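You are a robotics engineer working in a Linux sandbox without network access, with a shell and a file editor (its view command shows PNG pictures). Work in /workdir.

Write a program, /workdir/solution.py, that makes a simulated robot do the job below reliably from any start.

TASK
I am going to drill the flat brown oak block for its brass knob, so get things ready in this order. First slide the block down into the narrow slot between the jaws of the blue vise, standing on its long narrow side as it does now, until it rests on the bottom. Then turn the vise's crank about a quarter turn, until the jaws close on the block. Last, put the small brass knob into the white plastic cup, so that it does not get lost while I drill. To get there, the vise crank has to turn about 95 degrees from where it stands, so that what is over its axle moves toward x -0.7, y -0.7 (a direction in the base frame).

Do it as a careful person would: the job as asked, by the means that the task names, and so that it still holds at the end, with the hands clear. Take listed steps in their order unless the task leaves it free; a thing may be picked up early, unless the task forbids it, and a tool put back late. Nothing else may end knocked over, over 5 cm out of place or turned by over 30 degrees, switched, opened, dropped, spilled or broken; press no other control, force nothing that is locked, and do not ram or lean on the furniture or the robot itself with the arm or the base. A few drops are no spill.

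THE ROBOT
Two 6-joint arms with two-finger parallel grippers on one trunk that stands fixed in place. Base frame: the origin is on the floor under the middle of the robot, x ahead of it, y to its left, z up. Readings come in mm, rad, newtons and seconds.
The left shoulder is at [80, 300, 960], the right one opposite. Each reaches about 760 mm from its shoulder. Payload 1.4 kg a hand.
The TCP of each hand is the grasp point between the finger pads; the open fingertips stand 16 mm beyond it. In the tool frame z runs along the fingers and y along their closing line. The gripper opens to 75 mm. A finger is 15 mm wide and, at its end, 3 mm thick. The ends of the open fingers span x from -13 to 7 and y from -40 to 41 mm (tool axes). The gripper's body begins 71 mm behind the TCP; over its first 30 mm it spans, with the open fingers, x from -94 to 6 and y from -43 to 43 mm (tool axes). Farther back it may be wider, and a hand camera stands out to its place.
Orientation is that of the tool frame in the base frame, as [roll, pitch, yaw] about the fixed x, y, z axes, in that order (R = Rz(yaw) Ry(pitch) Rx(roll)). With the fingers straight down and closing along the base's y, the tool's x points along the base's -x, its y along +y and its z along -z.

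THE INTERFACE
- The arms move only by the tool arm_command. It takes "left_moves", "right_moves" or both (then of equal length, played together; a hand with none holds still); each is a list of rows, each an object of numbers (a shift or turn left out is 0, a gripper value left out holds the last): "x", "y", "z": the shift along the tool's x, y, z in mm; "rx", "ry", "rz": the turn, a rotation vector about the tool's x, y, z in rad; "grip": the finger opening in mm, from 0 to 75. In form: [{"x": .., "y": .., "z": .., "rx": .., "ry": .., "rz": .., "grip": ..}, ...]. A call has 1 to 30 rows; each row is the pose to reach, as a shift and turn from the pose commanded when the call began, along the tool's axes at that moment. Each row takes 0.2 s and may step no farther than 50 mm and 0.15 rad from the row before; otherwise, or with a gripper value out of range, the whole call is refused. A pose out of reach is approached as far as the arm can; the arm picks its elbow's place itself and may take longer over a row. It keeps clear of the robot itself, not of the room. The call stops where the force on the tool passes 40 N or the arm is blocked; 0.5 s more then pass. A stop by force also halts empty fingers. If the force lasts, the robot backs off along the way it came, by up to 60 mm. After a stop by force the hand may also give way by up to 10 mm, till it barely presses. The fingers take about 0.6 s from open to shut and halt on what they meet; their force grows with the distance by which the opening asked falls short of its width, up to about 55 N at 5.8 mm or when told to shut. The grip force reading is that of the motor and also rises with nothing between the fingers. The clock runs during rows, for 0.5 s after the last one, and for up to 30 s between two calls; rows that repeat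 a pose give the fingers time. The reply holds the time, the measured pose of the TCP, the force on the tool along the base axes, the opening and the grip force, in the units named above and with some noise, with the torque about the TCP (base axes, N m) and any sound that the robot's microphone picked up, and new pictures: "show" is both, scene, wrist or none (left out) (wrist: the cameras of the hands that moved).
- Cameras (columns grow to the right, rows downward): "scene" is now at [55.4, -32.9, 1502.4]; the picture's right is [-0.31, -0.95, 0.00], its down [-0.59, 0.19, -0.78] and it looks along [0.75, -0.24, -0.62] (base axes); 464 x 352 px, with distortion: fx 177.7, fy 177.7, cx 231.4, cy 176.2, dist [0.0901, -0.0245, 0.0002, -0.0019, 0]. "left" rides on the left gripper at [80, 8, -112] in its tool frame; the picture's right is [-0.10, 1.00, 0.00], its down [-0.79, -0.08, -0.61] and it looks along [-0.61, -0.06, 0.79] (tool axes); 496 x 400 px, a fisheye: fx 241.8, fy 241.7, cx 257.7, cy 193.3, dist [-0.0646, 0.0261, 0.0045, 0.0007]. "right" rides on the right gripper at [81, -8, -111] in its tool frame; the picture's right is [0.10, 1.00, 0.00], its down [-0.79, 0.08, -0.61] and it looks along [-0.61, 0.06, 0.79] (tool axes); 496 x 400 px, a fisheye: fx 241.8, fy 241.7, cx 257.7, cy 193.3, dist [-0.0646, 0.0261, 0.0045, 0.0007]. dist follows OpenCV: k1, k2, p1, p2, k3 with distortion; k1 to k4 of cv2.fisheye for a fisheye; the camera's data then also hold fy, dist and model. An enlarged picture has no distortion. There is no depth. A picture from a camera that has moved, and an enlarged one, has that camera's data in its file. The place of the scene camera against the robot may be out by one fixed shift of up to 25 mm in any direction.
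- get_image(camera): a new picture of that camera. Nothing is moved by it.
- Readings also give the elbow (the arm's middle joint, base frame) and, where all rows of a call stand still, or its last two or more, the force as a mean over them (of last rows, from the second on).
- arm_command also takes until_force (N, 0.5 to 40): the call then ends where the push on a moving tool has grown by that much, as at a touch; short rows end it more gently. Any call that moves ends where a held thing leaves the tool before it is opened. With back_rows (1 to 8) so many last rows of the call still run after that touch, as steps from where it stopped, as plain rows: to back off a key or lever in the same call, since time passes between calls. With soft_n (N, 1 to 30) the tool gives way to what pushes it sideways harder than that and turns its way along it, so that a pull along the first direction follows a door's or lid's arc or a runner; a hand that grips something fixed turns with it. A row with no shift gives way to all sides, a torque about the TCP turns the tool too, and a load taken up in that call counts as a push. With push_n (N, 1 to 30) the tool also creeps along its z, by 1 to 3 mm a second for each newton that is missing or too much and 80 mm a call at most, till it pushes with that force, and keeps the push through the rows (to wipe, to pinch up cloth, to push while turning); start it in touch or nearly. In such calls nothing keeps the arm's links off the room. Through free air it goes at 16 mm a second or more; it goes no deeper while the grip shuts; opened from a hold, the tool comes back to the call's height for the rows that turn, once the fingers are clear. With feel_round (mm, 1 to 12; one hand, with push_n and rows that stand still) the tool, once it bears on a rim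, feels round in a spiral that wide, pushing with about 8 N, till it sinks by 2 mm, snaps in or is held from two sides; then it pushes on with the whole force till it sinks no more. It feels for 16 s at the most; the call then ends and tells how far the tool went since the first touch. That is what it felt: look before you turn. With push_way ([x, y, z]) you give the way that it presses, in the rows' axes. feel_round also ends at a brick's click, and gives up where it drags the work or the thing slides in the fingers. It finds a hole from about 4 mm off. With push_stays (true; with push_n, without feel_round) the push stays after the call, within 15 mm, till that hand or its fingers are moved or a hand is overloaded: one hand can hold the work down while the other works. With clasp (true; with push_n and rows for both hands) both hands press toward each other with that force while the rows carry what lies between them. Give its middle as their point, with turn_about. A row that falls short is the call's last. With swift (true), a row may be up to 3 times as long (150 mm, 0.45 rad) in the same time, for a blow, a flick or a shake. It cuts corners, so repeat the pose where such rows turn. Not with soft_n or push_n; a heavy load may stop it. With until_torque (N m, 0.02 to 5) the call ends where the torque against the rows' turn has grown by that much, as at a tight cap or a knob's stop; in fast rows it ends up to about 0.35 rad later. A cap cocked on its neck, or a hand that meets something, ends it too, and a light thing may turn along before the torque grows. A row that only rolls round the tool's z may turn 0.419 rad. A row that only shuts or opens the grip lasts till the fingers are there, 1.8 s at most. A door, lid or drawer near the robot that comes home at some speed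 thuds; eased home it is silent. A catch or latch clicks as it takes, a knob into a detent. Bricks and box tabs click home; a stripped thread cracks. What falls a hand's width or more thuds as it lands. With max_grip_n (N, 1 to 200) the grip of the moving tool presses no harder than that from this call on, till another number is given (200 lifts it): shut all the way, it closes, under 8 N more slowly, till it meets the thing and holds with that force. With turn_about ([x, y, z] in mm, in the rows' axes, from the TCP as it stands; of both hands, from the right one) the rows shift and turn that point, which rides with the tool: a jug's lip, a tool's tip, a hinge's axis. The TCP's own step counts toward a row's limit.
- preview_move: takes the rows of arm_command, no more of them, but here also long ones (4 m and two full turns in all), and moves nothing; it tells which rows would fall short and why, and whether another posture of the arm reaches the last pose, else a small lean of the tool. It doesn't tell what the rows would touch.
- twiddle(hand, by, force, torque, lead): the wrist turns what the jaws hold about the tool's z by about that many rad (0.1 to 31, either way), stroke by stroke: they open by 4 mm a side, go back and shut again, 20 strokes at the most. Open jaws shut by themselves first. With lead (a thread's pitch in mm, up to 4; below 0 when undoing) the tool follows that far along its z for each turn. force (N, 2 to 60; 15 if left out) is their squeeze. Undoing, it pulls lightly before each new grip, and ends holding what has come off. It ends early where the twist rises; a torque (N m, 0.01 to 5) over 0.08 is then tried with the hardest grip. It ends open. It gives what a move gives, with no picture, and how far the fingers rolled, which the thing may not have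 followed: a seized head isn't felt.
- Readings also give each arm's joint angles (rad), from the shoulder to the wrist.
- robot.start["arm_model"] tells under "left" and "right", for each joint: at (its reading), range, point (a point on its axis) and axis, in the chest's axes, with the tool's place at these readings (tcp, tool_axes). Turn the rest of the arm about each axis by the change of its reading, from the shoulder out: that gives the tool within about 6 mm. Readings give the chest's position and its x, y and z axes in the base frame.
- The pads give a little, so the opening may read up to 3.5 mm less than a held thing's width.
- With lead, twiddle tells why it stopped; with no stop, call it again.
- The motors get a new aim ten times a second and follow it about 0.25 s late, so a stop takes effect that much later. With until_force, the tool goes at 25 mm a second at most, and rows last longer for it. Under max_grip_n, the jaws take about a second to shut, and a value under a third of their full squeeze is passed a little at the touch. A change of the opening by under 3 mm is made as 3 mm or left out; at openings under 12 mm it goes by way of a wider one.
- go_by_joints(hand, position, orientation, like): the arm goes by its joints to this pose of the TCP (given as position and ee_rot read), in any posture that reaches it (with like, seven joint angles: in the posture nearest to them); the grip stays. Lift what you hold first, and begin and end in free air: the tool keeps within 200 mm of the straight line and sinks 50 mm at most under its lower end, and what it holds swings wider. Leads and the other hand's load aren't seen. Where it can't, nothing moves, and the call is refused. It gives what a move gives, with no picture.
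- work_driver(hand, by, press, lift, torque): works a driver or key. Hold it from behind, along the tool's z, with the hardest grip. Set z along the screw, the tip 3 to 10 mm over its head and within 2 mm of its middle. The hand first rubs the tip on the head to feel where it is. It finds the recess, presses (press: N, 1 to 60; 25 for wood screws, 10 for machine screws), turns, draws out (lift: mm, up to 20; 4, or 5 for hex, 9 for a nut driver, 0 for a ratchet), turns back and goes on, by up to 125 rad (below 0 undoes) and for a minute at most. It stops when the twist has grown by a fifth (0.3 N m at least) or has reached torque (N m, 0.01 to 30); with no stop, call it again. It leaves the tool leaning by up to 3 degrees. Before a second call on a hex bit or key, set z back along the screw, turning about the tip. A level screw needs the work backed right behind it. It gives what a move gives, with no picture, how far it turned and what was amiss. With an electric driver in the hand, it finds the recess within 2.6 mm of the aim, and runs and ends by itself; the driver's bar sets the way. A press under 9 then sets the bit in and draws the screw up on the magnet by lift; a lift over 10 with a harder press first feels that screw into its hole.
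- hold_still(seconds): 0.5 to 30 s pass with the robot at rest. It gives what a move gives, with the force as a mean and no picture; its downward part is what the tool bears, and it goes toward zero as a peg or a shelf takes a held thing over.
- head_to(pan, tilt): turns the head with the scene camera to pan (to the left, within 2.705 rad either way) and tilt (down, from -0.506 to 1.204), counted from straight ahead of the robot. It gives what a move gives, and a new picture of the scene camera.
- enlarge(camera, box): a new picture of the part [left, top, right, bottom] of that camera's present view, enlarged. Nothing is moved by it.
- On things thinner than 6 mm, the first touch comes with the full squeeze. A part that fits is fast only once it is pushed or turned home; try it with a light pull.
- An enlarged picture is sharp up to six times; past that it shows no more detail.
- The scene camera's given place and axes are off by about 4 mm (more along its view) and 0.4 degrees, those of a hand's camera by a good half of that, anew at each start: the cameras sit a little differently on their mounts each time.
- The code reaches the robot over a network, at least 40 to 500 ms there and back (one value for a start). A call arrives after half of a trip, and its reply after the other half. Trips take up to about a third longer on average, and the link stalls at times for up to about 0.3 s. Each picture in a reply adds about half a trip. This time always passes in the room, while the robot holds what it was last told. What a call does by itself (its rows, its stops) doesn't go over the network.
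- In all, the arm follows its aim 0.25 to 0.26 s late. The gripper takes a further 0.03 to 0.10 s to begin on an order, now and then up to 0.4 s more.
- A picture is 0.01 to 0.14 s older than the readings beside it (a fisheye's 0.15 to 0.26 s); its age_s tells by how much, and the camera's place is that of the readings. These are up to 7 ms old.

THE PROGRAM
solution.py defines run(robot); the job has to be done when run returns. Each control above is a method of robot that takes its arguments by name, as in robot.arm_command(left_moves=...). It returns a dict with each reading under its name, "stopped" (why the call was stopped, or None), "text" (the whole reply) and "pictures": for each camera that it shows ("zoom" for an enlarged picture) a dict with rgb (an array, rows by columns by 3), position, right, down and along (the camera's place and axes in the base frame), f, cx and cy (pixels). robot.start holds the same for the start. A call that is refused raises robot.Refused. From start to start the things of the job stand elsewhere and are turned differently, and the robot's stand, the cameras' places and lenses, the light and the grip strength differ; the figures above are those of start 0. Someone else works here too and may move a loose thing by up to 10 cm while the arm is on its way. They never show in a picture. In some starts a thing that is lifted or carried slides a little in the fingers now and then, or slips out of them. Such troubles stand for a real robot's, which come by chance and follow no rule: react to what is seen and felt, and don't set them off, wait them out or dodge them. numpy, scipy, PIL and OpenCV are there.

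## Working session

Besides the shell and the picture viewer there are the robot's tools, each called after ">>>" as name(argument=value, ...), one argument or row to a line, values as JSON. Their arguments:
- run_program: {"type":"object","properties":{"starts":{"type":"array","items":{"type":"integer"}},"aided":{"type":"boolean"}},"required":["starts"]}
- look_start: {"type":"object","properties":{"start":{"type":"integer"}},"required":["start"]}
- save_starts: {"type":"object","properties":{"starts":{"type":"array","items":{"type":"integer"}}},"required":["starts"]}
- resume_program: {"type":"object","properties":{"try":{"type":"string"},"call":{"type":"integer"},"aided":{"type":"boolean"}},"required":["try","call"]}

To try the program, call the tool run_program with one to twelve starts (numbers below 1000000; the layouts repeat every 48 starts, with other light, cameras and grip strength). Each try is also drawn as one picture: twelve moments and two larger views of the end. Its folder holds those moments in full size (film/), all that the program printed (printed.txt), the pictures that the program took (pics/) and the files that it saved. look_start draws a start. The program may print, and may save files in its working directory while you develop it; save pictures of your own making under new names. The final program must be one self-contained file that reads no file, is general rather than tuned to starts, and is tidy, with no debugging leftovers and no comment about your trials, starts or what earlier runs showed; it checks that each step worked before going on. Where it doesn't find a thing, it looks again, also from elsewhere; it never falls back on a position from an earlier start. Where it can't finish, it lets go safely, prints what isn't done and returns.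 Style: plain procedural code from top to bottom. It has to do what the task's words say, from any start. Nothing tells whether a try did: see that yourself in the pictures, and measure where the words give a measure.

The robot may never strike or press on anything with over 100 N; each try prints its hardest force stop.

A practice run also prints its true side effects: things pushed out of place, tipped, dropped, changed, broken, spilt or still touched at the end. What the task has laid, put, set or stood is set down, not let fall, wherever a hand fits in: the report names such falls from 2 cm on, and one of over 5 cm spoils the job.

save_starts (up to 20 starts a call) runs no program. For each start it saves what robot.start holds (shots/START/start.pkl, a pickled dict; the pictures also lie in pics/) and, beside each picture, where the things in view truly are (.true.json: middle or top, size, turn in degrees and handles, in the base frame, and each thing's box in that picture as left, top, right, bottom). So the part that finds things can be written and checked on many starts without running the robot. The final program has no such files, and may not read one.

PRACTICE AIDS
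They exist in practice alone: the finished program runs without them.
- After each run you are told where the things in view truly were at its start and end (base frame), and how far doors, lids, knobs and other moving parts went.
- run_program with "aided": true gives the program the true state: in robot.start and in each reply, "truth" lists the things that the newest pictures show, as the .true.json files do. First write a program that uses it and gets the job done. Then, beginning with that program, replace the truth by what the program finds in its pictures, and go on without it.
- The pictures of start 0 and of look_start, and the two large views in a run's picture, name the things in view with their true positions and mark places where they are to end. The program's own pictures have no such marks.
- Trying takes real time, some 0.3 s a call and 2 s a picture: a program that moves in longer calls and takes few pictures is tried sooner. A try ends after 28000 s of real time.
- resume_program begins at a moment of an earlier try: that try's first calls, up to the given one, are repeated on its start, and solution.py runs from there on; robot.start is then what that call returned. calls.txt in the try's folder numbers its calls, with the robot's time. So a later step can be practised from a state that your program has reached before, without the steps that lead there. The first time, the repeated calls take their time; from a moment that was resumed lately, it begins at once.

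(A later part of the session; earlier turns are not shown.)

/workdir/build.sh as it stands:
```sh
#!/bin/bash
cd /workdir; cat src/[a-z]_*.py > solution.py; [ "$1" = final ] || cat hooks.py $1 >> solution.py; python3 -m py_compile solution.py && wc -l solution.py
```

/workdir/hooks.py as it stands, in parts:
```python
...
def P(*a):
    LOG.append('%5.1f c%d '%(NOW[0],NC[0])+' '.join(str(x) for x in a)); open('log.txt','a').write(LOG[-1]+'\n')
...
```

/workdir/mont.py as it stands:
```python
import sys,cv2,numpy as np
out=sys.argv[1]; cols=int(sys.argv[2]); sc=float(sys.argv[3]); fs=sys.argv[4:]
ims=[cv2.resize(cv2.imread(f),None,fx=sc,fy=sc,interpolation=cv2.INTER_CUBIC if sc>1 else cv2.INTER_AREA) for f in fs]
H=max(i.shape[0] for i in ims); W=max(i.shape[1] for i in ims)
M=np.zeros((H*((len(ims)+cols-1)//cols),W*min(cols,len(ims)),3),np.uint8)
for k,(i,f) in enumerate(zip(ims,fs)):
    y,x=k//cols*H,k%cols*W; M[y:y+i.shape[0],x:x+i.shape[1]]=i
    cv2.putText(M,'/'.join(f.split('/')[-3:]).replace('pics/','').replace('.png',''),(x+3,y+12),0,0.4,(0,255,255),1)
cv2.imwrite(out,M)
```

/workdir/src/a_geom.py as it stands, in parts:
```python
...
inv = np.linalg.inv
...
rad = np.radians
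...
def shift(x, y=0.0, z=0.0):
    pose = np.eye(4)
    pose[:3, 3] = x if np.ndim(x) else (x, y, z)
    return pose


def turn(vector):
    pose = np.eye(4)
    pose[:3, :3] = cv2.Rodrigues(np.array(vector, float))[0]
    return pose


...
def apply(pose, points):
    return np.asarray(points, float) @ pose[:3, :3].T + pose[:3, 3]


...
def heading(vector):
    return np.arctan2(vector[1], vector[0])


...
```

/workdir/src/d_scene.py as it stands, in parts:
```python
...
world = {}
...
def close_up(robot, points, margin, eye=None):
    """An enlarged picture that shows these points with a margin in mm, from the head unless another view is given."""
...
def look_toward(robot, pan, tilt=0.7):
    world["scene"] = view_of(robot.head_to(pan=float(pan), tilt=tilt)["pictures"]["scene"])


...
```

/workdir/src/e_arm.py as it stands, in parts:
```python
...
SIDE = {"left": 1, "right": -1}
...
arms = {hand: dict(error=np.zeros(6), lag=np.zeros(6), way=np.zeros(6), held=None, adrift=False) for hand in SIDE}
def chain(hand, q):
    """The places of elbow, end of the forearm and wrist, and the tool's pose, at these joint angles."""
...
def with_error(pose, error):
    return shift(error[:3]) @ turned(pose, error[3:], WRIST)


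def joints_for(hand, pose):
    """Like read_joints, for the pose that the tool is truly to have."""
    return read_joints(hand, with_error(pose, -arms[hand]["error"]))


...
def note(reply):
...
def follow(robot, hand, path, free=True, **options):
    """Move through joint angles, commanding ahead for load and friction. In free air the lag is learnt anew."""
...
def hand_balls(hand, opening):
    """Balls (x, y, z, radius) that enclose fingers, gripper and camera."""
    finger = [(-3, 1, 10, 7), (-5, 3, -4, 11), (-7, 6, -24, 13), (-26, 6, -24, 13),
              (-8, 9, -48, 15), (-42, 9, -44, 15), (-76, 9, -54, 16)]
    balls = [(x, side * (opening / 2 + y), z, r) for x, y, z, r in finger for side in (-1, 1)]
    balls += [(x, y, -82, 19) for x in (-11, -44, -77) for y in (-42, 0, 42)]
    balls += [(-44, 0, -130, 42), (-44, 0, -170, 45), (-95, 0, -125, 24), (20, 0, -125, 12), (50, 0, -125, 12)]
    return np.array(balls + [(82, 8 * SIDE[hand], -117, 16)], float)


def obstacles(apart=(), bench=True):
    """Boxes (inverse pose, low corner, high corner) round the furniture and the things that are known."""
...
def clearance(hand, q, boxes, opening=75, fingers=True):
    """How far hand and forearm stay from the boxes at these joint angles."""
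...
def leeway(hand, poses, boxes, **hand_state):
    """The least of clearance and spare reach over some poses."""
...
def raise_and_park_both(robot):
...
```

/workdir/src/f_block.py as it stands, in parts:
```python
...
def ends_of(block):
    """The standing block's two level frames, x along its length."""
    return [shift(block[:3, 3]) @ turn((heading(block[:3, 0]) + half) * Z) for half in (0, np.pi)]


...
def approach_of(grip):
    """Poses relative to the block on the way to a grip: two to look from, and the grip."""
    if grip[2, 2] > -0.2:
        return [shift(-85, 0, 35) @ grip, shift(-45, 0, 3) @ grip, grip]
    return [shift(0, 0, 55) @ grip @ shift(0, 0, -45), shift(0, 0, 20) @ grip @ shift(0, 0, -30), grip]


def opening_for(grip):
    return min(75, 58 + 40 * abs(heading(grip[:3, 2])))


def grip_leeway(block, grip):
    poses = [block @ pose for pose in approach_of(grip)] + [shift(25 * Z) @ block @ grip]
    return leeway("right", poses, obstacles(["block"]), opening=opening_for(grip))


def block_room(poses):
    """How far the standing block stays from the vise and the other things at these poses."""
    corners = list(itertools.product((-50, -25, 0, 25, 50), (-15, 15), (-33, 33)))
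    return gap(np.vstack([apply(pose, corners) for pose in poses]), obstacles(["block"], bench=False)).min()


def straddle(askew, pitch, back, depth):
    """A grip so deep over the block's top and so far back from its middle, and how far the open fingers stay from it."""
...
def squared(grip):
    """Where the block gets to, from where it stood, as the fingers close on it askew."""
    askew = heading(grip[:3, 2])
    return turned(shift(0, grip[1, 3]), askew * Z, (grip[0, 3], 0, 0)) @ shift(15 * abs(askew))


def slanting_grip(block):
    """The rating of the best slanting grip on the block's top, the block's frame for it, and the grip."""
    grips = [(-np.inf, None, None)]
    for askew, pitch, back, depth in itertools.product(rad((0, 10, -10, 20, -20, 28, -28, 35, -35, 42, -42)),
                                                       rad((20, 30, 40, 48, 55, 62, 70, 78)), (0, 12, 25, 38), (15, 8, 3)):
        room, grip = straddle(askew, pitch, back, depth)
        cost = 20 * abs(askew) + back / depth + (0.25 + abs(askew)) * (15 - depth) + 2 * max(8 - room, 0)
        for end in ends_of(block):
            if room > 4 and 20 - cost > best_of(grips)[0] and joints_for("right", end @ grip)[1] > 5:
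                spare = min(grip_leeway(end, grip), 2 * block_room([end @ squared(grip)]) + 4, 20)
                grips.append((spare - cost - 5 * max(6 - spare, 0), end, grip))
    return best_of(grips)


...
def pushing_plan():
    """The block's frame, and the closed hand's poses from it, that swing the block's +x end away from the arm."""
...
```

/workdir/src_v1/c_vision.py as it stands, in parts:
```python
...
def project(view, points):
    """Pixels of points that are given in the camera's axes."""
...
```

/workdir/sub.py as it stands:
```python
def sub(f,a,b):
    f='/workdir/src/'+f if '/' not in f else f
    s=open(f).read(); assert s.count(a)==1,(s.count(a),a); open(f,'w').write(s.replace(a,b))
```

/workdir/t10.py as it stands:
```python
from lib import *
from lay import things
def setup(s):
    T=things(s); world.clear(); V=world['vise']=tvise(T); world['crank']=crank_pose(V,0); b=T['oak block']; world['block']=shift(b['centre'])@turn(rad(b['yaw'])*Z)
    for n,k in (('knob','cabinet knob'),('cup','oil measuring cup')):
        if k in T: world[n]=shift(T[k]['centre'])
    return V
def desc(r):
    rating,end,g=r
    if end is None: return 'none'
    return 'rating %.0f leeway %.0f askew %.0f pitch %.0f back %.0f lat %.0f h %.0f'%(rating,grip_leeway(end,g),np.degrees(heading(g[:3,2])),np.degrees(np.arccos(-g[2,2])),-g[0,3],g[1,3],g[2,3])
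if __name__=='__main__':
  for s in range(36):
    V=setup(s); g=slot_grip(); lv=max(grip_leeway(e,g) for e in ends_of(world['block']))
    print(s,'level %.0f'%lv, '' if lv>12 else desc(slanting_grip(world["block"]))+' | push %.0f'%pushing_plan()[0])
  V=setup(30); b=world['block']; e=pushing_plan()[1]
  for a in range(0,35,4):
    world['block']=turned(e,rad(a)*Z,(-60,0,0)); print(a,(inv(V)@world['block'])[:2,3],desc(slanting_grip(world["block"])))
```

View /workdir/runs/049_start107/film.png

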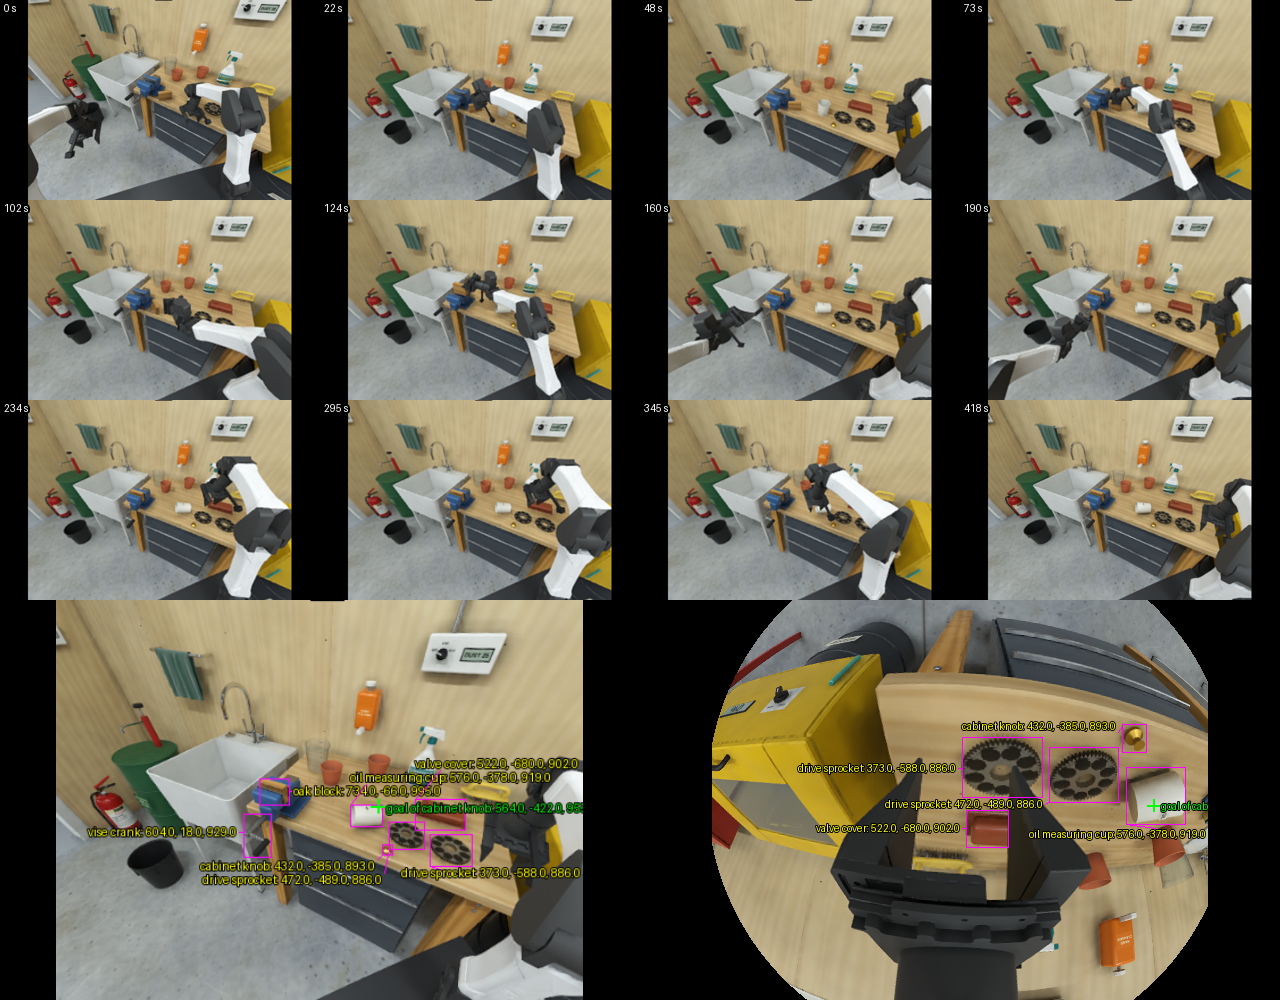

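```bash
cd /workdir && awk '{c=substr($2,2)+0} c>=54 && c<=78' runs/049_start107/log.txt | sed 's/  */ /g; s/\[ /[/g' | cut -c1-190; awk '$1>=64 && $1<=72' runs/049_start107/fol.txt | cut -c1-200; sed -n '69,72p' runs/049_start107/calls.txt | cut -c1-300
```

```text
 70.7 c54 sight block sup 0.94 0.74 d [0.6 -0. 1.6] S3 err [-5.8 -15.7 -4.2] [-2.5 -0.7 2. ] [35.9 -127.4 -41.5] yaw 24.1 tilt 0.0 | true [35.6 -127.9 -41. ] yaw 24 tilt 0 
 72.8 c55 grip 0 -> 29.6
 74.1 c56 move [37. -121. 10.] miss [1. 1.4 10.7] 1.0 lag [-0. -12. 9. -29. -10. 0.] F [-9. 0. -4.]
 77.3 c57 move [34. -135. 12.] miss [-3.3 -0.5 -9.1] 1.1 lag [0. -13. -17. -14. 6. -1.] F [-5. -2. -4.]
 77.3 c59 sight block sup 0.97 0.86 0.96 0.90 d [-1.8 -1. -4.5] S3 err [-7.6 -16.7 -8.7] [-3.7 0.8 2.5] [24.9 -150.3 -35. ] yaw -43.4 tilt 2.7 | true [23.5 -151.3 -33. ] yaw -45 tilt 4 
 80.4 c61 move [35. -133. -4.] miss [1.1 -0.1 -0.2] 0.1 lag [1. -7. -8. -25. 6. -1.] F [-3. -1. 0.]
 81.7 c62 move [35. -133. -12.] miss [0.4 2.1 -1.6] 0.2 lag [1. 4. -0. 0. 4. -2.] F [3. 0. 2.]
 82.9 c63 grip 55 -> 54.8
 82.9 c63 released
 91.7 c65 travel right [-0. 6. -2. 5. -2. -6.]
 91.7 c66 inslot False 0.00 [30.1 -138.8 -45.1] yaw -44.9 tilt 0.1 | true [29.9 -137.8 -41. ] yaw -46 tilt 0
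 91.7 c68 find block True [28.2 -139.3 -39.3] yaw -46.6 tilt 0.0 | true [29.9 -137.8 -41. ] yaw -46 tilt 0
 95.0 c69 grip 58.0 -> 57.7
104.1 c71 travel right [1. -0. 10. -16. 3. 5.]
104.1 c72 sight block sup 0.96 0.88 d [2.8 5.4 11.5] S14 err [-4.8 -11.3 2.8] [-5.4 2.8 -0.6] [29.3 -139.1 -40.1] yaw -46.4 tilt 0.0 | true [29.9 -137.8 -41. ] yaw -46 tilt 0 
106.9 c74 move [-35. -201. -6.] miss [-0.7 1. -1.9] 0.4 lag [-1. -6. 2. 4. -1. -1.] F [1. 1. 2.]
106.9 c75 sight block sup 0.98 0.81 d [-0.6 0.2 -0.1] S2 err [-5.4 -11.1 2.7] [-5.3 2.9 -0.7] [30.3 -138.5 -39.9] yaw -46.4 tilt 0.0 | true [29.9 -137.8 -41. ] yaw -46 tilt 0 
110.8 c78 move [-2. -169. -8.] miss [0. -0.5 -0.5] 0.2 lag [0. 3. -7. 4. -2. -4.] F [-1. -0. -0.]
64.0000 -1.0000 8.0000 0.0000 0.2320 0.7000 1.2500 0.2270 1.7730 0.2160 0.2549 0.5213 1.2358 0.4296 1.7962 0.2279 0.2530 0.5320 1.2410 0.4260 1.7910 0.2220 1.0000 -1.0000 1.0000 1.0000 1.0000 1.0000 0
65.0000 -1.0000 28.0000 0.0000 0.2530 0.5320 1.2410 0.4260 1.7910 0.2220 -0.9164 -0.0464 1.5809 1.3019 1.5651 -0.0118 -0.9130 -0.0580 1.5880 1.3020 1.5690 -0.0070 -1.0000 1.0000 1.0000 -1.0000 -1.0000
71.0000 -1.0000 37.0000 0.0000 -0.9160 -0.0560 1.5880 1.3020 1.5660 -0.0070 0.3951 0.1733 2.3984 -0.9693 2.0430 0.0785 0.3930 0.1620 2.3960 -0.9530 2.0370 0.0730 1.0000 1.0000 1.0000 -1.0000 1.0000 1.
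69 95.0 s arm_command
70 101.8 s arm_command
71 104.1 s arm_command
72 104.3 s get_image
```

```bash
cd /workdir && cat > t19.py <<'E'
from t10 import *
V=setup(11); world['block']=V@shift(28.2,-139.3,-39.3)@turn(rad(90-46.6)*Z)
hand='right'; arms[hand]['error']=np.r_[-7.6,-16.7,-8.7,rad((-3.7,.8,2.5))]
start=np.array([-0.9160,-0.0560,1.5880,1.3020,1.5660,-0.0070]); goal=np.array([0.393,0.162,2.405,-0.969,2.04,0.078]); boxes=obstacles()
for rise in (0, 0.08, 0.16, 0.26, 0.38,0.5):
    lift = np.array([0, -rise, 0, rise, 0, 0])
    stops = [start, start + lift, goal + lift, goal] if rise else [start, goal]
    path = np.vstack([np.linspace(a, b, int(np.abs((b - a) * (1.5, 1.3, 1, 0.7, 0.7, 0.6)).max() / 0.075) + 2)[1:] for a, b in zip(stops, stops[1:])])
    room = np.array([clearance(hand, q, boxes) for q in path])
    print(rise,len(path),round(np.maximum(45 - room, 0).max() + 0.1 * np.maximum(45 - room, 0).sum() + 10 * rise),room.round().astype(int).tolist())
    if len(path)==37:
        for q in path[14:32:2]:
            p,T=chain(hand,q); print('   tool',apply(inv(V),T[:3,3]).round(),'cam',apply(inv(V)@T,(82,-8,-117)).round(),'wrist',apply(inv(V),p[2]).round(),q.round(2))
E
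python3 t19.py
```

```text
0 27 113 [138, 131, 124, 118, 113, 107, 103, 99, 95, 92, 85, 66, 47, 27, 7, -8, -18, -18, -10, -6, -5, -4, 3, 24, 44, 64, 79]
0.08 31 76 [154, 163, 156, 149, 143, 137, 131, 127, 122, 118, 115, 112, 100, 80, 60, 40, 20, 6, 2, 2, 4, 14, 14, 15, 19, 31, 49, 68, 88, 85, 79]
0.16 33 37 [157, 169, 182, 172, 165, 159, 153, 148, 144, 140, 136, 133, 127, 116, 96, 77, 58, 42, 31, 25, 22, 23, 30, 34, 33, 37, 46, 59, 76, 94, 90, 86, 79]
0.26 37 3 [157, 168, 181, 193, 207, 195, 186, 178, 171, 167, 162, 159, 155, 152, 143, 133, 120, 103, 86, 72, 63, 55, 50, 49, 54, 60, 59, 61, 67, 77, 89, 104, 98, 93, 89, 86, 79]
   tool [  20. -547.   96.] cam [-116. -583.  123.] wrist [ -67. -550.  244.] [-0.4 -0.2  1.9  0.7  1.7  0. ]
   tool [  33. -510.   91.] cam [-102. -555.  105.] wrist [ -66. -522.  231.] [-0.3 -0.2  1.9  0.6  1.8  0. ]
   tool [  39. -472.   88.] cam [ -94. -526.   88.] wrist [ -71. -494.  218.] [-0.2 -0.2  2.   0.4  1.8  0. ]
   tool [  38. -433.   86.] cam [ -90. -495.   73.] wrist [ -81. -468.  205.] [-0.1 -0.2  2.1  0.2  1.9  0. ]
   tool [  31. -394.   85.] cam [ -92. -463.   59.] wrist [ -95. -443.  193.] [-0.  -0.2  2.1  0.1  1.9  0.1]
   tool [  17. -358.   86.] cam [ -99. -432.   46.] wrist [-113. -421.  181.] [ 0.1 -0.1  2.2 -0.1  1.9  0.1]
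   tool [  -4. -325.   87.] cam [-112. -403.   35.] wrist [-134. -402.  169.] [ 0.1 -0.1  2.2 -0.3  1.9  0.1]
   tool [ -29. -296.   90.] cam [-129. -376.   26.] wrist [-158. -386.  158.] [ 0.2 -0.1  2.3 -0.5  2.   0.1]
   tool [ -59. -272.   93.] cam [-151. -352.   18.] wrist [-185. -376.  148.] [ 0.3 -0.1  2.4 -0.6  2.   0.1]
0.38 41 4 [157, 169, 182, 196, 210, 224, 239, 225, 214, 203, 195, 187, 182, 178, 175, 172, 166, 156, 148, 138, 123, 110, 100, 92, 85, 82, 84, 90, 89, 89, 93, 100, 110, 121, 113, 106, 99, 94, 90, 86, 79]
0.5 45 5 [158, 170, 183, 197, 211, 226, 241, 256, 271, 257, 243, 231, 221, 211, 203, 197, 192, 189, 186, 183, 173, 166, 160, 148, 137, 128, 120, 115, 114, 117, 120, 118, 119, 124, 131, 140, 131, 123, 114, 107, 100, 94, 90, 86, 79]
```

```bash
cd /workdir/runs/049_start107 && ls pics | grep png | head -60 | tr '\n' ' '; ls film
```

```text
000_left.png 000_right.png 000_scene.png 004_scene.png 005_zoom.png 006_scene.png 007_zoom.png 008_zoom.png 009_zoom.png 010_zoom.png 011_zoom.png 012_zoom.png 013_zoom.png 014_zoom.png 015_zoom.png 020_right.png 022_right.png 027_right.png 029_right.png 033_right.png 040_zoom.png 041_zoom.png 042_zoom.png 046_right.png 049_right.png 054_right.png 057_right.png 062_right.png 067_right.png 068_zoom.png 078_zoom.png 079_zoom.png 080_zoom.png 085_right.png 088_right.png 093_right.png 095_right.png 101_right.png 102_zoom.png 106_right.png 107_zoom.png 110_right.png 111_zoom.png 115_right.png 116_zoom.png 119_right.png 120_zoom.png 122_right.png 123_zoom.png 126_right.png 127_zoom.png 132_zoom.png 133_zoom.png 136_left.png 139_left.png 141_left.png 143_left.png 147_left.png 170_left.png 178_zoom.png 00_0s.png
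01_22s.png
02_48s.png
03_73s.png
04_102s.png
05_124s.png
06_160s.png
07_190s.png
08_234s.png
09_295s.png
10_345s.png
11_418s.png
```

```bash
cd /workdir/runs/049_start107 && python3 ../../mont.py ../../m.png 3 0.9 pics/078_zoom.png pics/079_zoom.png film/04_102s.png pics/085_right.png pics/101_right.png film/05_124s.png
```

```text
(no output)
```

View /workdir/m.png

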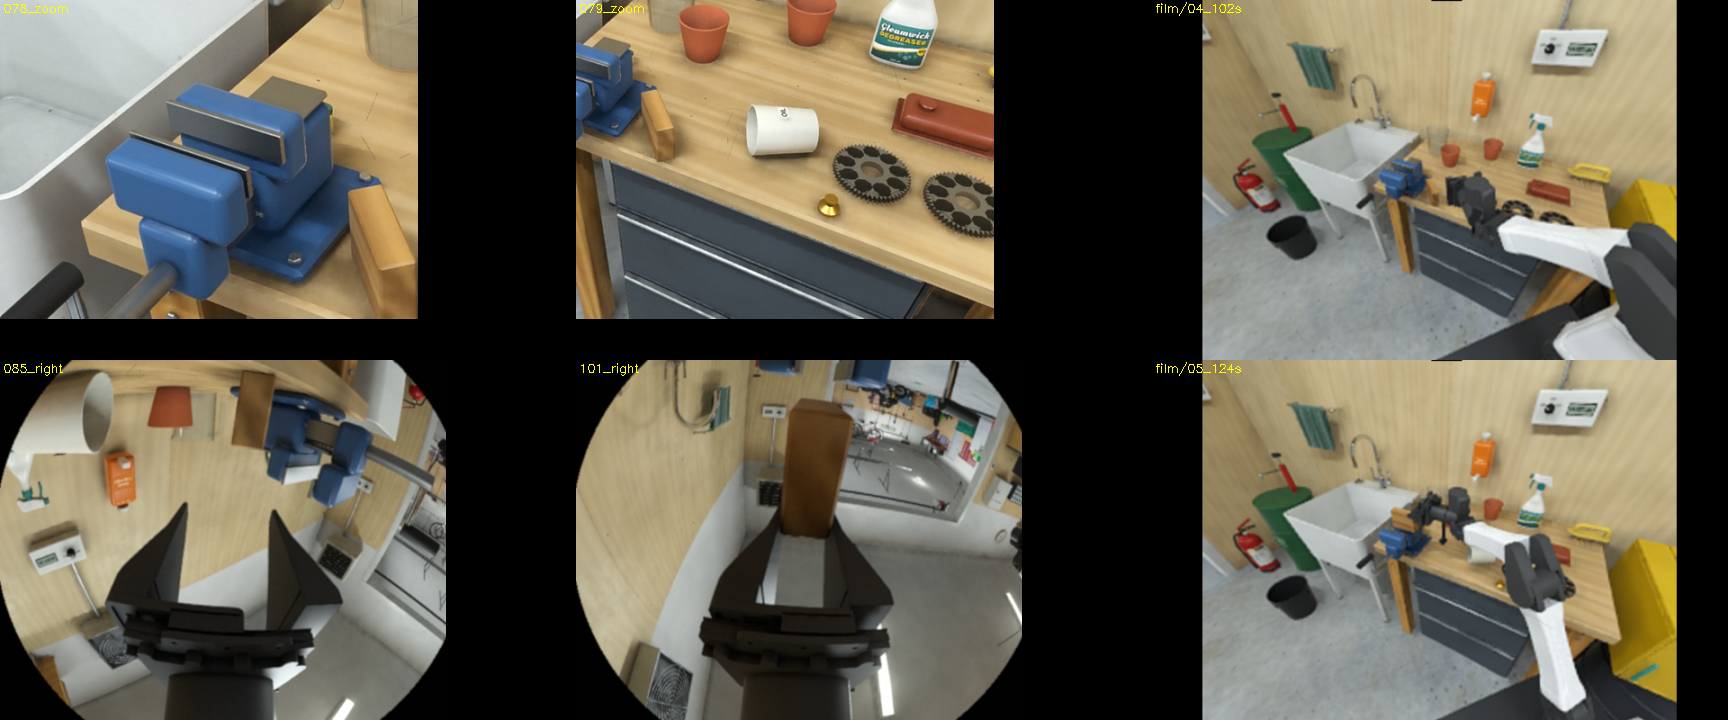

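```bash
cd /workdir/runs/049_start107 && python3 - <<'E'
import cv2,numpy as np
a=[cv2.resize(cv2.imread('film/%s.png'%f)[130:290,170:380],None,fx=2.6,fy=2.6,interpolation=cv2.INTER_CUBIC) for f in ('01_22s','02_48s','03_73s')]
cv2.imwrite('../../m.png',np.hstack(a))
E
cat > /workdir/t19.py <<'E'
from t10 import *
import sys
V=setup(11); hand='right'; arms[hand]['error']=np.r_[-5.8,-15.7,-4.2,rad((-2.5,-.7,2))]
C=inv(world['cup']); boxes=obstacles(['block','knob'],bench=False)
for l in open('runs/049_start107/fol.txt'):
    x=np.array(l.split(),float)
    if 38<x[0]<66:
        q=x[16:22]; p,T=chain(hand,q); T=with_error(T,arms[hand]['error']); B=hand_balls(hand,60); P=apply(C@T,B[:,:3])
        links=apply(C,np.vstack([np.linspace(p[0], p[1], 4), p[1:].mean(axis=0)]) + arms[hand]["error"][:3]); P=np.vstack([P,links]); r=np.r_[B[:,3],[45]*5]
        d=np.hypot(np.maximum(np.hypot(P[:,0],P[:,1])-42,0),np.maximum(P[:,2]-50,0))-r; k=d.argmin()
        print(int(x[0]),'gap %.0f'%d[k],'ball',k,len(B),(inv(V)[:3,:3]@P[k]).round(),'cmd-q',(1000*(x[10:16]-q)).round(),q.round(2))
E
cd /workdir; python3 t19.py
```

```text
39 gap 27 ball 28 29 [-33.  19.  93.] cmd-q [-2. 15. -5.  0. -4. -9.] [ 0.   0.8  0.8  0.7  0.9 -0.5]
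41 gap -8 ball 28 29 [-34.  27.  57.] cmd-q [ -3.  31.  14.   3.  -9. -11.] [ 0.   0.8  0.9  0.6  0.9 -0.5]
42 gap -10 ball 28 29 [-33.  27.  56.] cmd-q [ -3.  46.  18.  12. -23. -13.] [ 0.   0.8  0.9  0.6  0.9 -0.5]
44 gap 1 ball 28 29 [-35.  47.  -8.] cmd-q [ 0. 17. -5. -2.  3.  1.] [ 0.1  0.9  0.9  0.6  0.9 -0.5]
45 gap 3 ball 28 29 [-34.  50.   2.] cmd-q [ -0. -18.   4. -13.   8.   2.] [ 0.1  0.9  0.9  0.6  0.9 -0.5]
46 gap 2 ball 28 29 [-34.  49.   8.] cmd-q [ -2. -19.  15. -13.   5.  -1.] [ 0.1  0.9  0.9  0.5  0.9 -0.5]
48 gap 3 ball 28 29 [-35.  50.  10.] cmd-q [  1. -15.   2.  -5.  -2.  -1.] [ 0.1  0.9  0.9  0.5  0.9 -0.5]
49 gap 4 ball 28 29 [-35.  51.  11.] cmd-q [  3.  -3. -20.  10.  -4.  -2.] [ 0.1  0.9  0.9  0.5  0.9 -0.5]
51 gap 4 ball 28 29 [-34.  52.  18.] cmd-q [ 6.  1.  1. -5.  4.  1.] [ 0.1  0.9  0.9  0.5  0.9 -0.5]
52 gap 6 ball 28 29 [-37.  52.   6.] cmd-q [  4.   4. -11.   6.   6.   3.] [ 0.1  0.9  0.9  0.5  0.9 -0.5]
53 gap 6 ball 28 29 [-36.  52.  14.] cmd-q [  1.   5. -23.  11.   1.   2.] [ 0.1  0.9  0.9  0.5  0.9 -0.5]
56 gap 6 ball 28 29 [-34.  54.  47.] cmd-q [  1.  -4.   2. -24.  -7.   3.] [ 0.1  0.9  0.8  0.6  0.9 -0.5]
57 gap 76 ball 14 29 [-71. 108.  89.] cmd-q [  3.  -5. -24.  -9.  10.   2.] [0.2 0.7 1.2 0.3 1.8 0.2]
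60 gap 81 ball 14 29 [-70. 113.  92.] cmd-q [  2.   4. -19. -27.   8.   2.] [0.2 0.7 1.2 0.3 1.8 0.2]
61 gap 78 ball 14 29 [-68. 114.  86.] cmd-q [  3.   1.  -6. -29.   7.   1.] [0.2 0.7 1.2 0.3 1.8 0.2]
62 gap 77 ball 14 29 [-68. 116.  76.] cmd-q [ 3.  5. 10.  3.  7. -1.] [0.2 0.7 1.2 0.2 1.8 0.2]
64 gap 103 ball 4 29 [-67. 126. 108.] cmd-q [  2. -11.  -5.   4.   5.   6.] [0.2 0.5 1.2 0.4 1.8 0.2]
65 gap 296 ball 7 29 [ -95. -322.  148.] cmd-q [-3. 12. -7. -0. -4. -5.] [-0.9 -0.1  1.6  1.3  1.6 -0. ]
```

View /workdir/m.png

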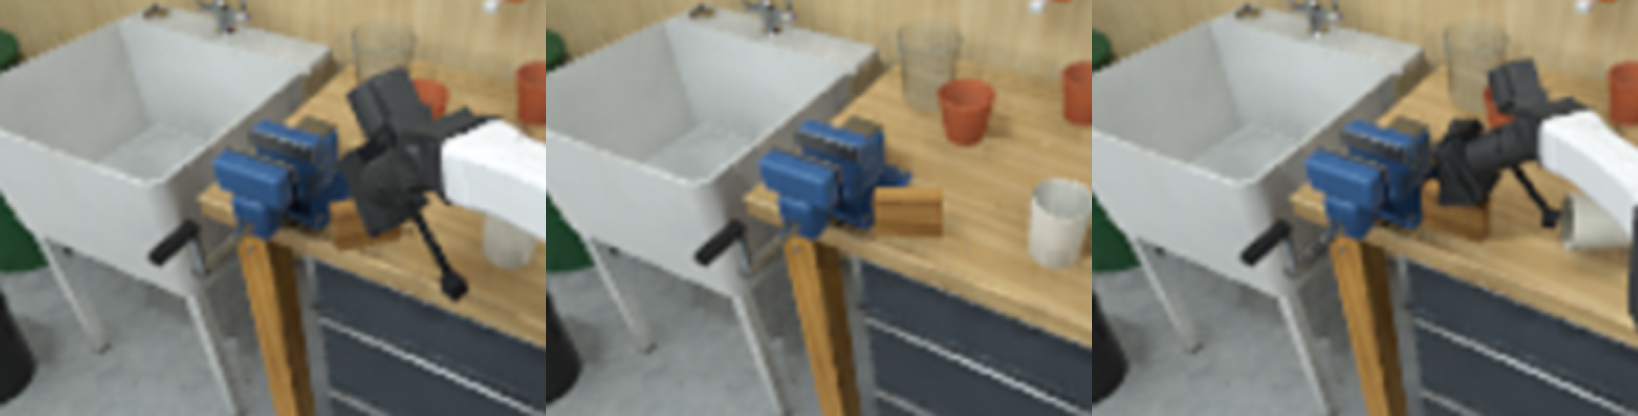

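```bash
cd /workdir && cat > t19.py <<'E'
from t10 import *
V=setup(11); print(desc(slanting_grip(world['block'])),pushing_plan()[0])
b0=world['block']
world['block']=V@shift(33.6,-128.9,-39.6)@turn(rad(90+24.1)*Z)
r=slanting_grip(world['block']); print(desc(r),'push',pushing_plan()[0])
_,end,g=r
print([round(leeway('right',[end@p],obstacles(['block']),opening=72)) for p in approach_of(g)+[shift(0,0,25)@g]])
out=[]
for askew, pitch, back, depth in itertools.product(rad((0, 10, -10, 20, -20, 28, -28, 35, -35, 42, -42)),rad((20, 30, 40, 48, 55, 62, 70, 78)), (0, 12, 25, 38), (15, 8, 3)):
    room, grip = straddle(askew, pitch, back, depth)
    if room<4: continue
    for e in ends_of(world['block']):
        if joints_for('right',e@grip)[1]>0:
            out.append((round(leeway('right',[e@shift(0,0,h)@grip for h in (0,25,50,75)],obstacles(['block']),opening=opening_for(grip))),round(grip_leeway(e,grip)),round(np.degrees(askew)),round(np.degrees(pitch)),back,depth,round(room),round(block_room([e@squared(grip)])),round(joints_for('right',e@grip)[1])))
for o in sorted(out)[::-1][:25]: print(o)
E
python3 t19.py
```

```text
rating -43 leeway 1 askew 42 pitch 78 back 31 lat -8 h 22 2.346684571345726
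rating -9 leeway 5 askew -20 pitch 55 back -5 lat -2 h 22 push -15.294921602892934
[13, 5, 23, 16]
(36, 36, -42, 62, 38, 3, 7, -4, 99)
(36, 36, -42, 55, 38, 15, 7, -4, 78)
(36, 36, -42, 55, 38, 8, 7, -4, 75)
(36, 36, -42, 55, 38, 3, 7, -4, 73)
(35, 22, -35, 62, 12, 3, 4, -5, 77)
(34, 34, -42, 62, 38, 8, 7, -4, 101)
(32, 18, -28, 62, 0, 8, 5, -2, 62)
(32, 16, -28, 62, 0, 3, 7, -1, 62)
(28, 18, -35, 62, 25, 8, 6, -5, 83)
(28, 18, -35, 55, 25, 15, 5, -5, 59)
(27, 27, -42, 62, 38, 15, 7, -4, 103)
(27, 23, -35, 62, 25, 15, 4, -4, 83)
(27, 17, -35, 62, 25, 3, 7, -4, 84)
(27, 11, -28, 62, 12, 15, 4, -3, 63)
(26, 19, -35, 55, 25, 3, 7, -4, 59)
(26, 18, -35, 55, 25, 8, 7, -4, 61)
(24, 7, -28, 62, 12, 8, 7, -3, 66)
(22, 5, -28, 62, 12, 3, 7, -2, 66)
(20, 20, -42, 70, 38, 3, 8, -4, 126)
(20, 20, -42, 70, 25, 3, 4, -5, 117)
(20, 18, -35, 70, 25, 3, 8, -4, 109)
(20, 15, -35, 70, 38, 3, 10, -3, 117)
(20, 0, -28, 70, 12, 3, 7, -3, 90)
(20, -5, -20, 70, 0, 3, 7, 1, 70)
(19, 1, -28, 62, 25, 15, 7, -3, 70)
```

```bash
cd /workdir && cat > t19.py <<'E'
from t10 import *
V=setup(11); np.set_printoptions(precision=1,suppress=True)
world['block']=V@shift(33.6,-128.9,-39.6)@turn(rad(90+24.1)*Z)
r=slanting_grip(world['block']); _,end,g=r
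def show(T): 
    L=inv(V)@T; print('tcp',L[:3,3],'cam',apply(L,(82,-8,-117))-(inv(V)@world['cup'])[:3,3],'z',L[:3,2]*100,'y',L[:3,1]*100)
for p in approach_of(g): show(end@p)
err=np.r_[-5.8,-15.7,-4.2,rad((-2.5,-.7,2))]
for l in open('runs/049_start107/fol.txt'):
    x=np.array(l.split(),float)
    if x[0] in (39,42,53): show(with_error(chain('right',x[16:22])[1],err))
E
python3 t19.py; awk '{c=substr($2,2)+0} c>=39 && c<=47' runs/049_start107/log.txt | sed 's/  */ /g; s/\[ /[/g' | cut -c1-190
```

```text
tcp [  35.9 -160.7   63.7] cam [-40.9  34.6  91.6] z [ -5.9  81.7 -57.4] y [-99.7  -7.1   0. ]
tcp [  35.  -148.4   20.1] cam [-41.8  46.8  48. ] z [ -5.9  81.7 -57.4] y [-99.7  -7.1   0. ]
tcp [  33.2 -123.9  -17.1] cam [-43.5  71.3  10.8] z [ -5.9  81.7 -57.4] y [-99.7  -7.1   0. ]
tcp [  44.2 -176.1   74.5] cam [-33.3  19.3  93.5] z [ -4.2  85.3 -52. ] y [-99.8  -6.5  -2.6]
tcp [  44.5 -168.3   30.1] cam [-33.2  26.9  56.5] z [ -4.3  82.5 -56.4] y [-99.8  -6.5  -2. ]
tcp [  41.3 -142.8  -14.2] cam [-36.5  52.4  13.6] z [ -4.9  81.9 -57.2] y [-99.8  -6.4  -0.7]
 57.5 c39 travel right [-4. 7. 8. -0. 4. -3.]
 57.5 c40 sight block sup 0.95 0.74 d [-2.2 -4.6 -2.6] S12 err [-8. -16.4 -2.9] [-2.4 -0.7 1.4] [35.5 -129.2 -40.4] yaw 23.9 tilt 0.0 | true [35.6 -127.9 -41. ] yaw 24 tilt 0 
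 60.3 c42 move [37. -149. 19.] miss [2.1 0.2 10.4] 1.4 lag [-4. 38. 11. 12. -20. -11.] F [2. 1. 8.]
 60.3 c43 sight block sup 0.95 0.78 d [-0.4 2.9 0.8] S4 err [-8.4 -13.5 -2.1] [-2.4 -1.1 2.1] [35.9 -128.2 -40.7] yaw 24.2 tilt 0.0 | true [35.6 -127.9 -41. ] yaw 24 tilt 0 
 64.8 c46 move [36. -123. -18.] miss [-0.5 -0.4 -2. ] 0.4 lag [-4. -11. 8. -9. 1. -4.] F [16. -1. 1.]
 64.8 c47 sight block sup 0.93 0.71 d [1.7 -1.5 -2.4] S4 err [-6.7 -15. -4.5] [-2.5 -0.6 1.9] [35.6 -127.5 -41.3] yaw 24.1 tilt 0.0 | true [35.6 -127.9 -41. ] yaw 24 tilt 0 
```

```bash
cd /workdir && python3 - <<'E'
import cv2,numpy as np
a=cv2.imread('runs/046_start0/raw.png'); print(a.shape)
E
cat > e26.py <<'E'
def _run(robot):
    note(robot.start)
    for arm in arms.values(): arm["command"] = arm["read"]
    raise_and_park_both(robot)
    look_toward(robot,-0.6,0.7); ims=[]
    for q in ([-0.3,0.2,2.,-1.4,0.3,1.3],[-0.3,0.2,1.9,-1.2,1.57,0.0],[-0.3,0.2,1.9,-0.2,1.57,0.0]):
        q0=arms['right']['q']; follow(robot,'right',np.linspace(q0,q,25)[1:])
        r=arms['right']['read']
        look_toward(robot,heading(r[:3,3]-(50,0,0)),0.8)
        v=close_up(robot,apply(r,(50,0,-117)),75)
        im=np.asarray(v['rgb'])[:,:,::-1].copy()
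        for b in hand_balls('right',75)[23:]:
            c=apply(inv(v['pose'])@r,b[:3]); u=project(v,c); cv2.circle(im,(int(u[0]),int(u[1])),int(b[3]*v['f']/c[2]),(0,0,255),1)
        ims.append(im)
    cv2.imwrite('side.png',np.hstack(ims))
E
./build.sh e26.py
```

```text
(708, 928, 3)
1529 solution.py
```

>>> run_program(
  starts=[0],
  aided=true,
)

```text
start 0: the program ran to its end; ended at 27 s after 13 calls; force stops 0; side effects: none; picture: runs/050_start0/film.png
truly, at the start (base frame, mm): oak block middle [625.0, -195.0, 917.0], turned -123.0 degrees; vise jaws top [731.0, -66.0, 958.0], turned -135.0 degrees; vise crank middle [625.0, 40.0, 960.0], turned to 0.0 degrees (shut 0.0, open 360.0); cabinet knob middle [595.0, -343.0, 893.0], turned 73.0 degrees; oil measuring cup middle [728.0, -378.0, 930.0], turned 27.0 degrees; drive sprocket middle [508.0, -454.0, 886.0], turned 45.0 degrees; drive sprocket middle [409.0, -553.0, 886.0], turned 45.0 degrees; rag cabinet top drawer middle [631.0, -419.0, 713.0], slid to -0.0 (shut 0.0, open 392.0); valve cover middle [557.0, -645.0, 902.0], turned 45.0 degrees; vise jaw middle [700.0, -35.0, 968.0], slid to 0.0 (shut 0.0, open 42.0)
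truly, at the end (base frame, mm): oak block middle [625.0, -195.0, 917.0], turned -123.0 degrees; vise jaws top [731.0, -66.0, 958.0], turned -135.0 degrees; vise crank middle [625.0, 40.0, 960.0], turned to 0.0 degrees (shut 0.0, open 360.0); cabinet knob middle [595.0, -343.0, 893.0], turned 73.0 degrees; oil measuring cup middle [728.0, -378.0, 930.0], turned 27.0 degrees; drive sprocket middle [508.0, -454.0, 886.0], turned 45.0 degrees; drive sprocket middle [409.0, -553.0, 886.0], turned 45.0 degrees; valve cover middle [557.0, -645.0, 902.0], turned 45.0 degrees; spray bottle trigger middle [754.0, -702.0, 1105.0], turned to -0.0 degrees (shut 0.0, open 20.0); spray bottle middle [728.0, -728.0, 1015.0], turned -135.0 degrees; rag cabinet top drawer middle [631.0, -419.0, 713.0], slid to -0.0 (shut 0.0, open 392.0); flower pot middle [863.0, -594.0, 925.0], turned 45.0 degrees; flower pot middle [877.0, -354.0, 925.0], turned 45.0 degrees
truly, parts that move: vise crank turns from 0 (shut) to 360 (open) degrees: 0 at the start, 0 to 0 on the way, 0 at the end; rag cabinet top drawer slides from 0 (shut) to 392 (open) mm: -0 at the start, -0 to -0 on the way, -0 at the end; vise jaw slides from 0 (shut) to 42 (open) mm: 0 at the start, 0 to 0 on the way, 0 at the end; exhaust fan dial turns from 0 (shut) to 140 (open) degrees: 0 at the start, 0 to 0 on the way, 0 at the end; hand cleaner pump slides from 0 (shut) to 15 (open) mm: -0 at the start, -0 to -0 on the way, -0 at the end; spray bottle trigger turns from 0 (shut) to 20 (open) degrees: -0 at the start, -0 to -0 on the way, -0 at the end
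t 26 calls 13
```

View /workdir/runs/050_start0/side.png

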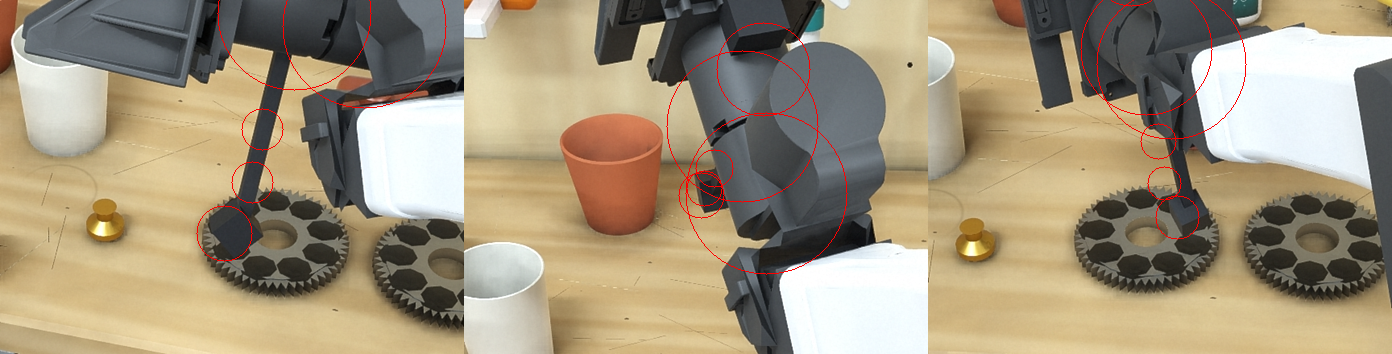

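```bash
cd /workdir && python3 - <<'E'
from sub import sub
sub('e_arm.py','(82, 8 * SIDE[hand], -117, 16)','(84, 8 * SIDE[hand], -119, 19)')
sub('f_block.py','''                spare = min(grip_leeway(end, grip), 2 * block_room([end @ squared(grip)]) + 4, 20)
                grips.append((spare - cost - 5 * max(6 - spare, 0), end, grip))''','''                spare, brush = min(grip_leeway(end, grip), 20), max(8 - block_room([end @ squared(grip)]), 0)
                grips.append((spare - cost - 4 * max(10 - spare, 0) - brush - 3 * max(brush - 12, 0), end, grip))''')
E
cat > t19.py <<'E'
from t10 import *
V=setup(11)
for x,y,a in [(33.6,-128.9,24.1),(30,-132,30),(36,-125,18),(38,-122,10)]:
    world['block']=V@shift(x,y,-39.6)@turn(rad(90+a)*Z); print(desc(slanting_grip(world['block'])),'push %.0f'%pushing_plan()[0])
E
python3 t19.py; python3 t10.py | head -36 | cut -c1-100 | awk '{if ($3<20 || $5<15) print}' | awk '$5<16 || NF<5'; python3 t12.py 60
```

```text
rating -11 leeway 24 askew -42 pitch 62 back 31 lat 8 h 22 push -15
rating -13 leeway 18 askew -42 pitch 48 back 31 lat 8 h 22 push -14
rating -6 leeway 12 askew -20 pitch 55 back -5 lat -2 h 22 push -21
rating -5 leeway 30 askew -20 pitch 55 back -5 lat -2 h 22 push -23
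1 level -30 rating 13 leeway 27 askew -20 pitch 55 back -5 lat -2 h 22 | push 11
4 level 25 
7 level 13 
9 level 34 
11 level -207 rating -54 leeway 1 askew 42 pitch 78 back 31 lat -8 h 22 | push 2
12 level 36 
14 level 22 
15 level -204 rating 8 leeway 21 askew -28 pitch 55 back 35 lat 6 h 22 | push 7
16 level 37 
20 level 24 
22 level -30 rating -3 leeway 8 askew 0 pitch 40 back -0 lat 0 h 34 | push 3
23 level -30 rating 13 leeway 16 askew 0 pitch 62 back 38 lat 0 h 22 | push 5
24 level -103 rating 15 leeway 21 askew -10 pitch 62 back 16 lat -0 h 22 | push 10
25 level 33 
26 level -214 rating 8 leeway 23 askew -28 pitch 55 back 35 lat 6 h 22 | push 7
27 level -170 rating 15 leeway 20 askew -10 pitch 40 back 25 lat -0 h 22 | push 9
30 level -209 rating 1 leeway 18 askew 42 pitch 78 back 31 lat -8 h 22 | push 6
32 level -105 rating 11 leeway 20 askew -20 pitch 62 back 15 lat -1 h 22 | push 5
Counter({('ok', 'turn'): 41, ('ok', ''): 19})
Counter({('ok', 'turn'): 49, ('ok', ''): 7, ('ok', 'push turn'): 2, ('NOPUSH', 'push push'): 1, ('NOPUSH', 'push push push'): 1})
NOPUSH 1027 L 1 (105,-207)  -74: ['push11', 'push-28']
NOPUSH 1031 L32 ( 95,-163)  -44: ['push-3', 'push-12', 'push-12', 'push-25']
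```

```bash
cd /workdir && cat > t19.py <<'E'
from t10 import *
V=setup(22)
out=[]
for askew, pitch, back, depth in itertools.product(rad((0, 10, -10, 20, -20, 28, -28, 35, -35, 42, -42)),rad((20, 30, 40, 48, 55, 62, 70, 78)), (0, 12, 25, 38), (15, 8, 3)):
    room, grip = straddle(askew, pitch, back, depth)
    if room<4: continue
    cost = 20 * abs(askew) + back / depth + (0.25 + abs(askew)) * (15 - depth) + 2 * max(8 - room, 0)
    for e in ends_of(world['block']):
        if joints_for('right',e@grip)[1]>5:
            spare, brush = min(grip_leeway(e, grip), 20), max(8 - block_room([e @ squared(grip)]), 0)
            out.append((round(spare - cost - 4 * max(10 - spare, 0) - brush - 3 * max(brush - 12, 0)),'spare',round(spare),round(np.degrees(askew)),round(np.degrees(pitch)),back,depth,'cost',round(cost),'brush',round(brush),[round(leeway('right',[e@p],obstacles(['block']),opening=opening_for(grip))) for p in approach_of(grip)]))
for o in sorted(out)[::-1][:14]: print(*o)
E
python3 t19.py
```

```text
-3 spare 8 0 40 0 3 cost 3 brush 0 [10, 24, 8]
-14 spare 5 0 40 0 8 cost 2 brush 0 [13, 21, 5]
-19 spare 10 -35 40 0 3 cost 27 brush 0 [27, 22, 10]
-20 spare 6 -10 40 0 3 cost 9 brush 0 [21, 21, 6]
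-20 spare 4 0 40 0 15 cost 0 brush 0 [16, 18, 4]
-23 spare 7 -42 78 38 15 cost 17 brush 0 [44, 26, 7]
-24 spare 7 -42 70 38 15 cost 18 brush 0 [45, 26, 7]
-24 spare 7 -42 62 38 15 cost 19 brush 0 [46, 24, 7]
-29 spare 6 -28 40 0 3 cost 19 brush 0 [28, 20, 6]
-29 spare 6 -42 55 38 15 cost 20 brush 0 [47, 23, 6]
-29 spare 4 20 48 0 15 cost 7 brush 0 [8, 13, 4]
-30 spare 3 0 48 0 3 cost 3 brush 0 [45, 20, 3]
-32 spare 7 -42 78 38 8 cost 26 brush 0 [47, 26, 7]
-32 spare 4 -20 40 0 3 cost 14 brush 0 [27, 19, 4]
```

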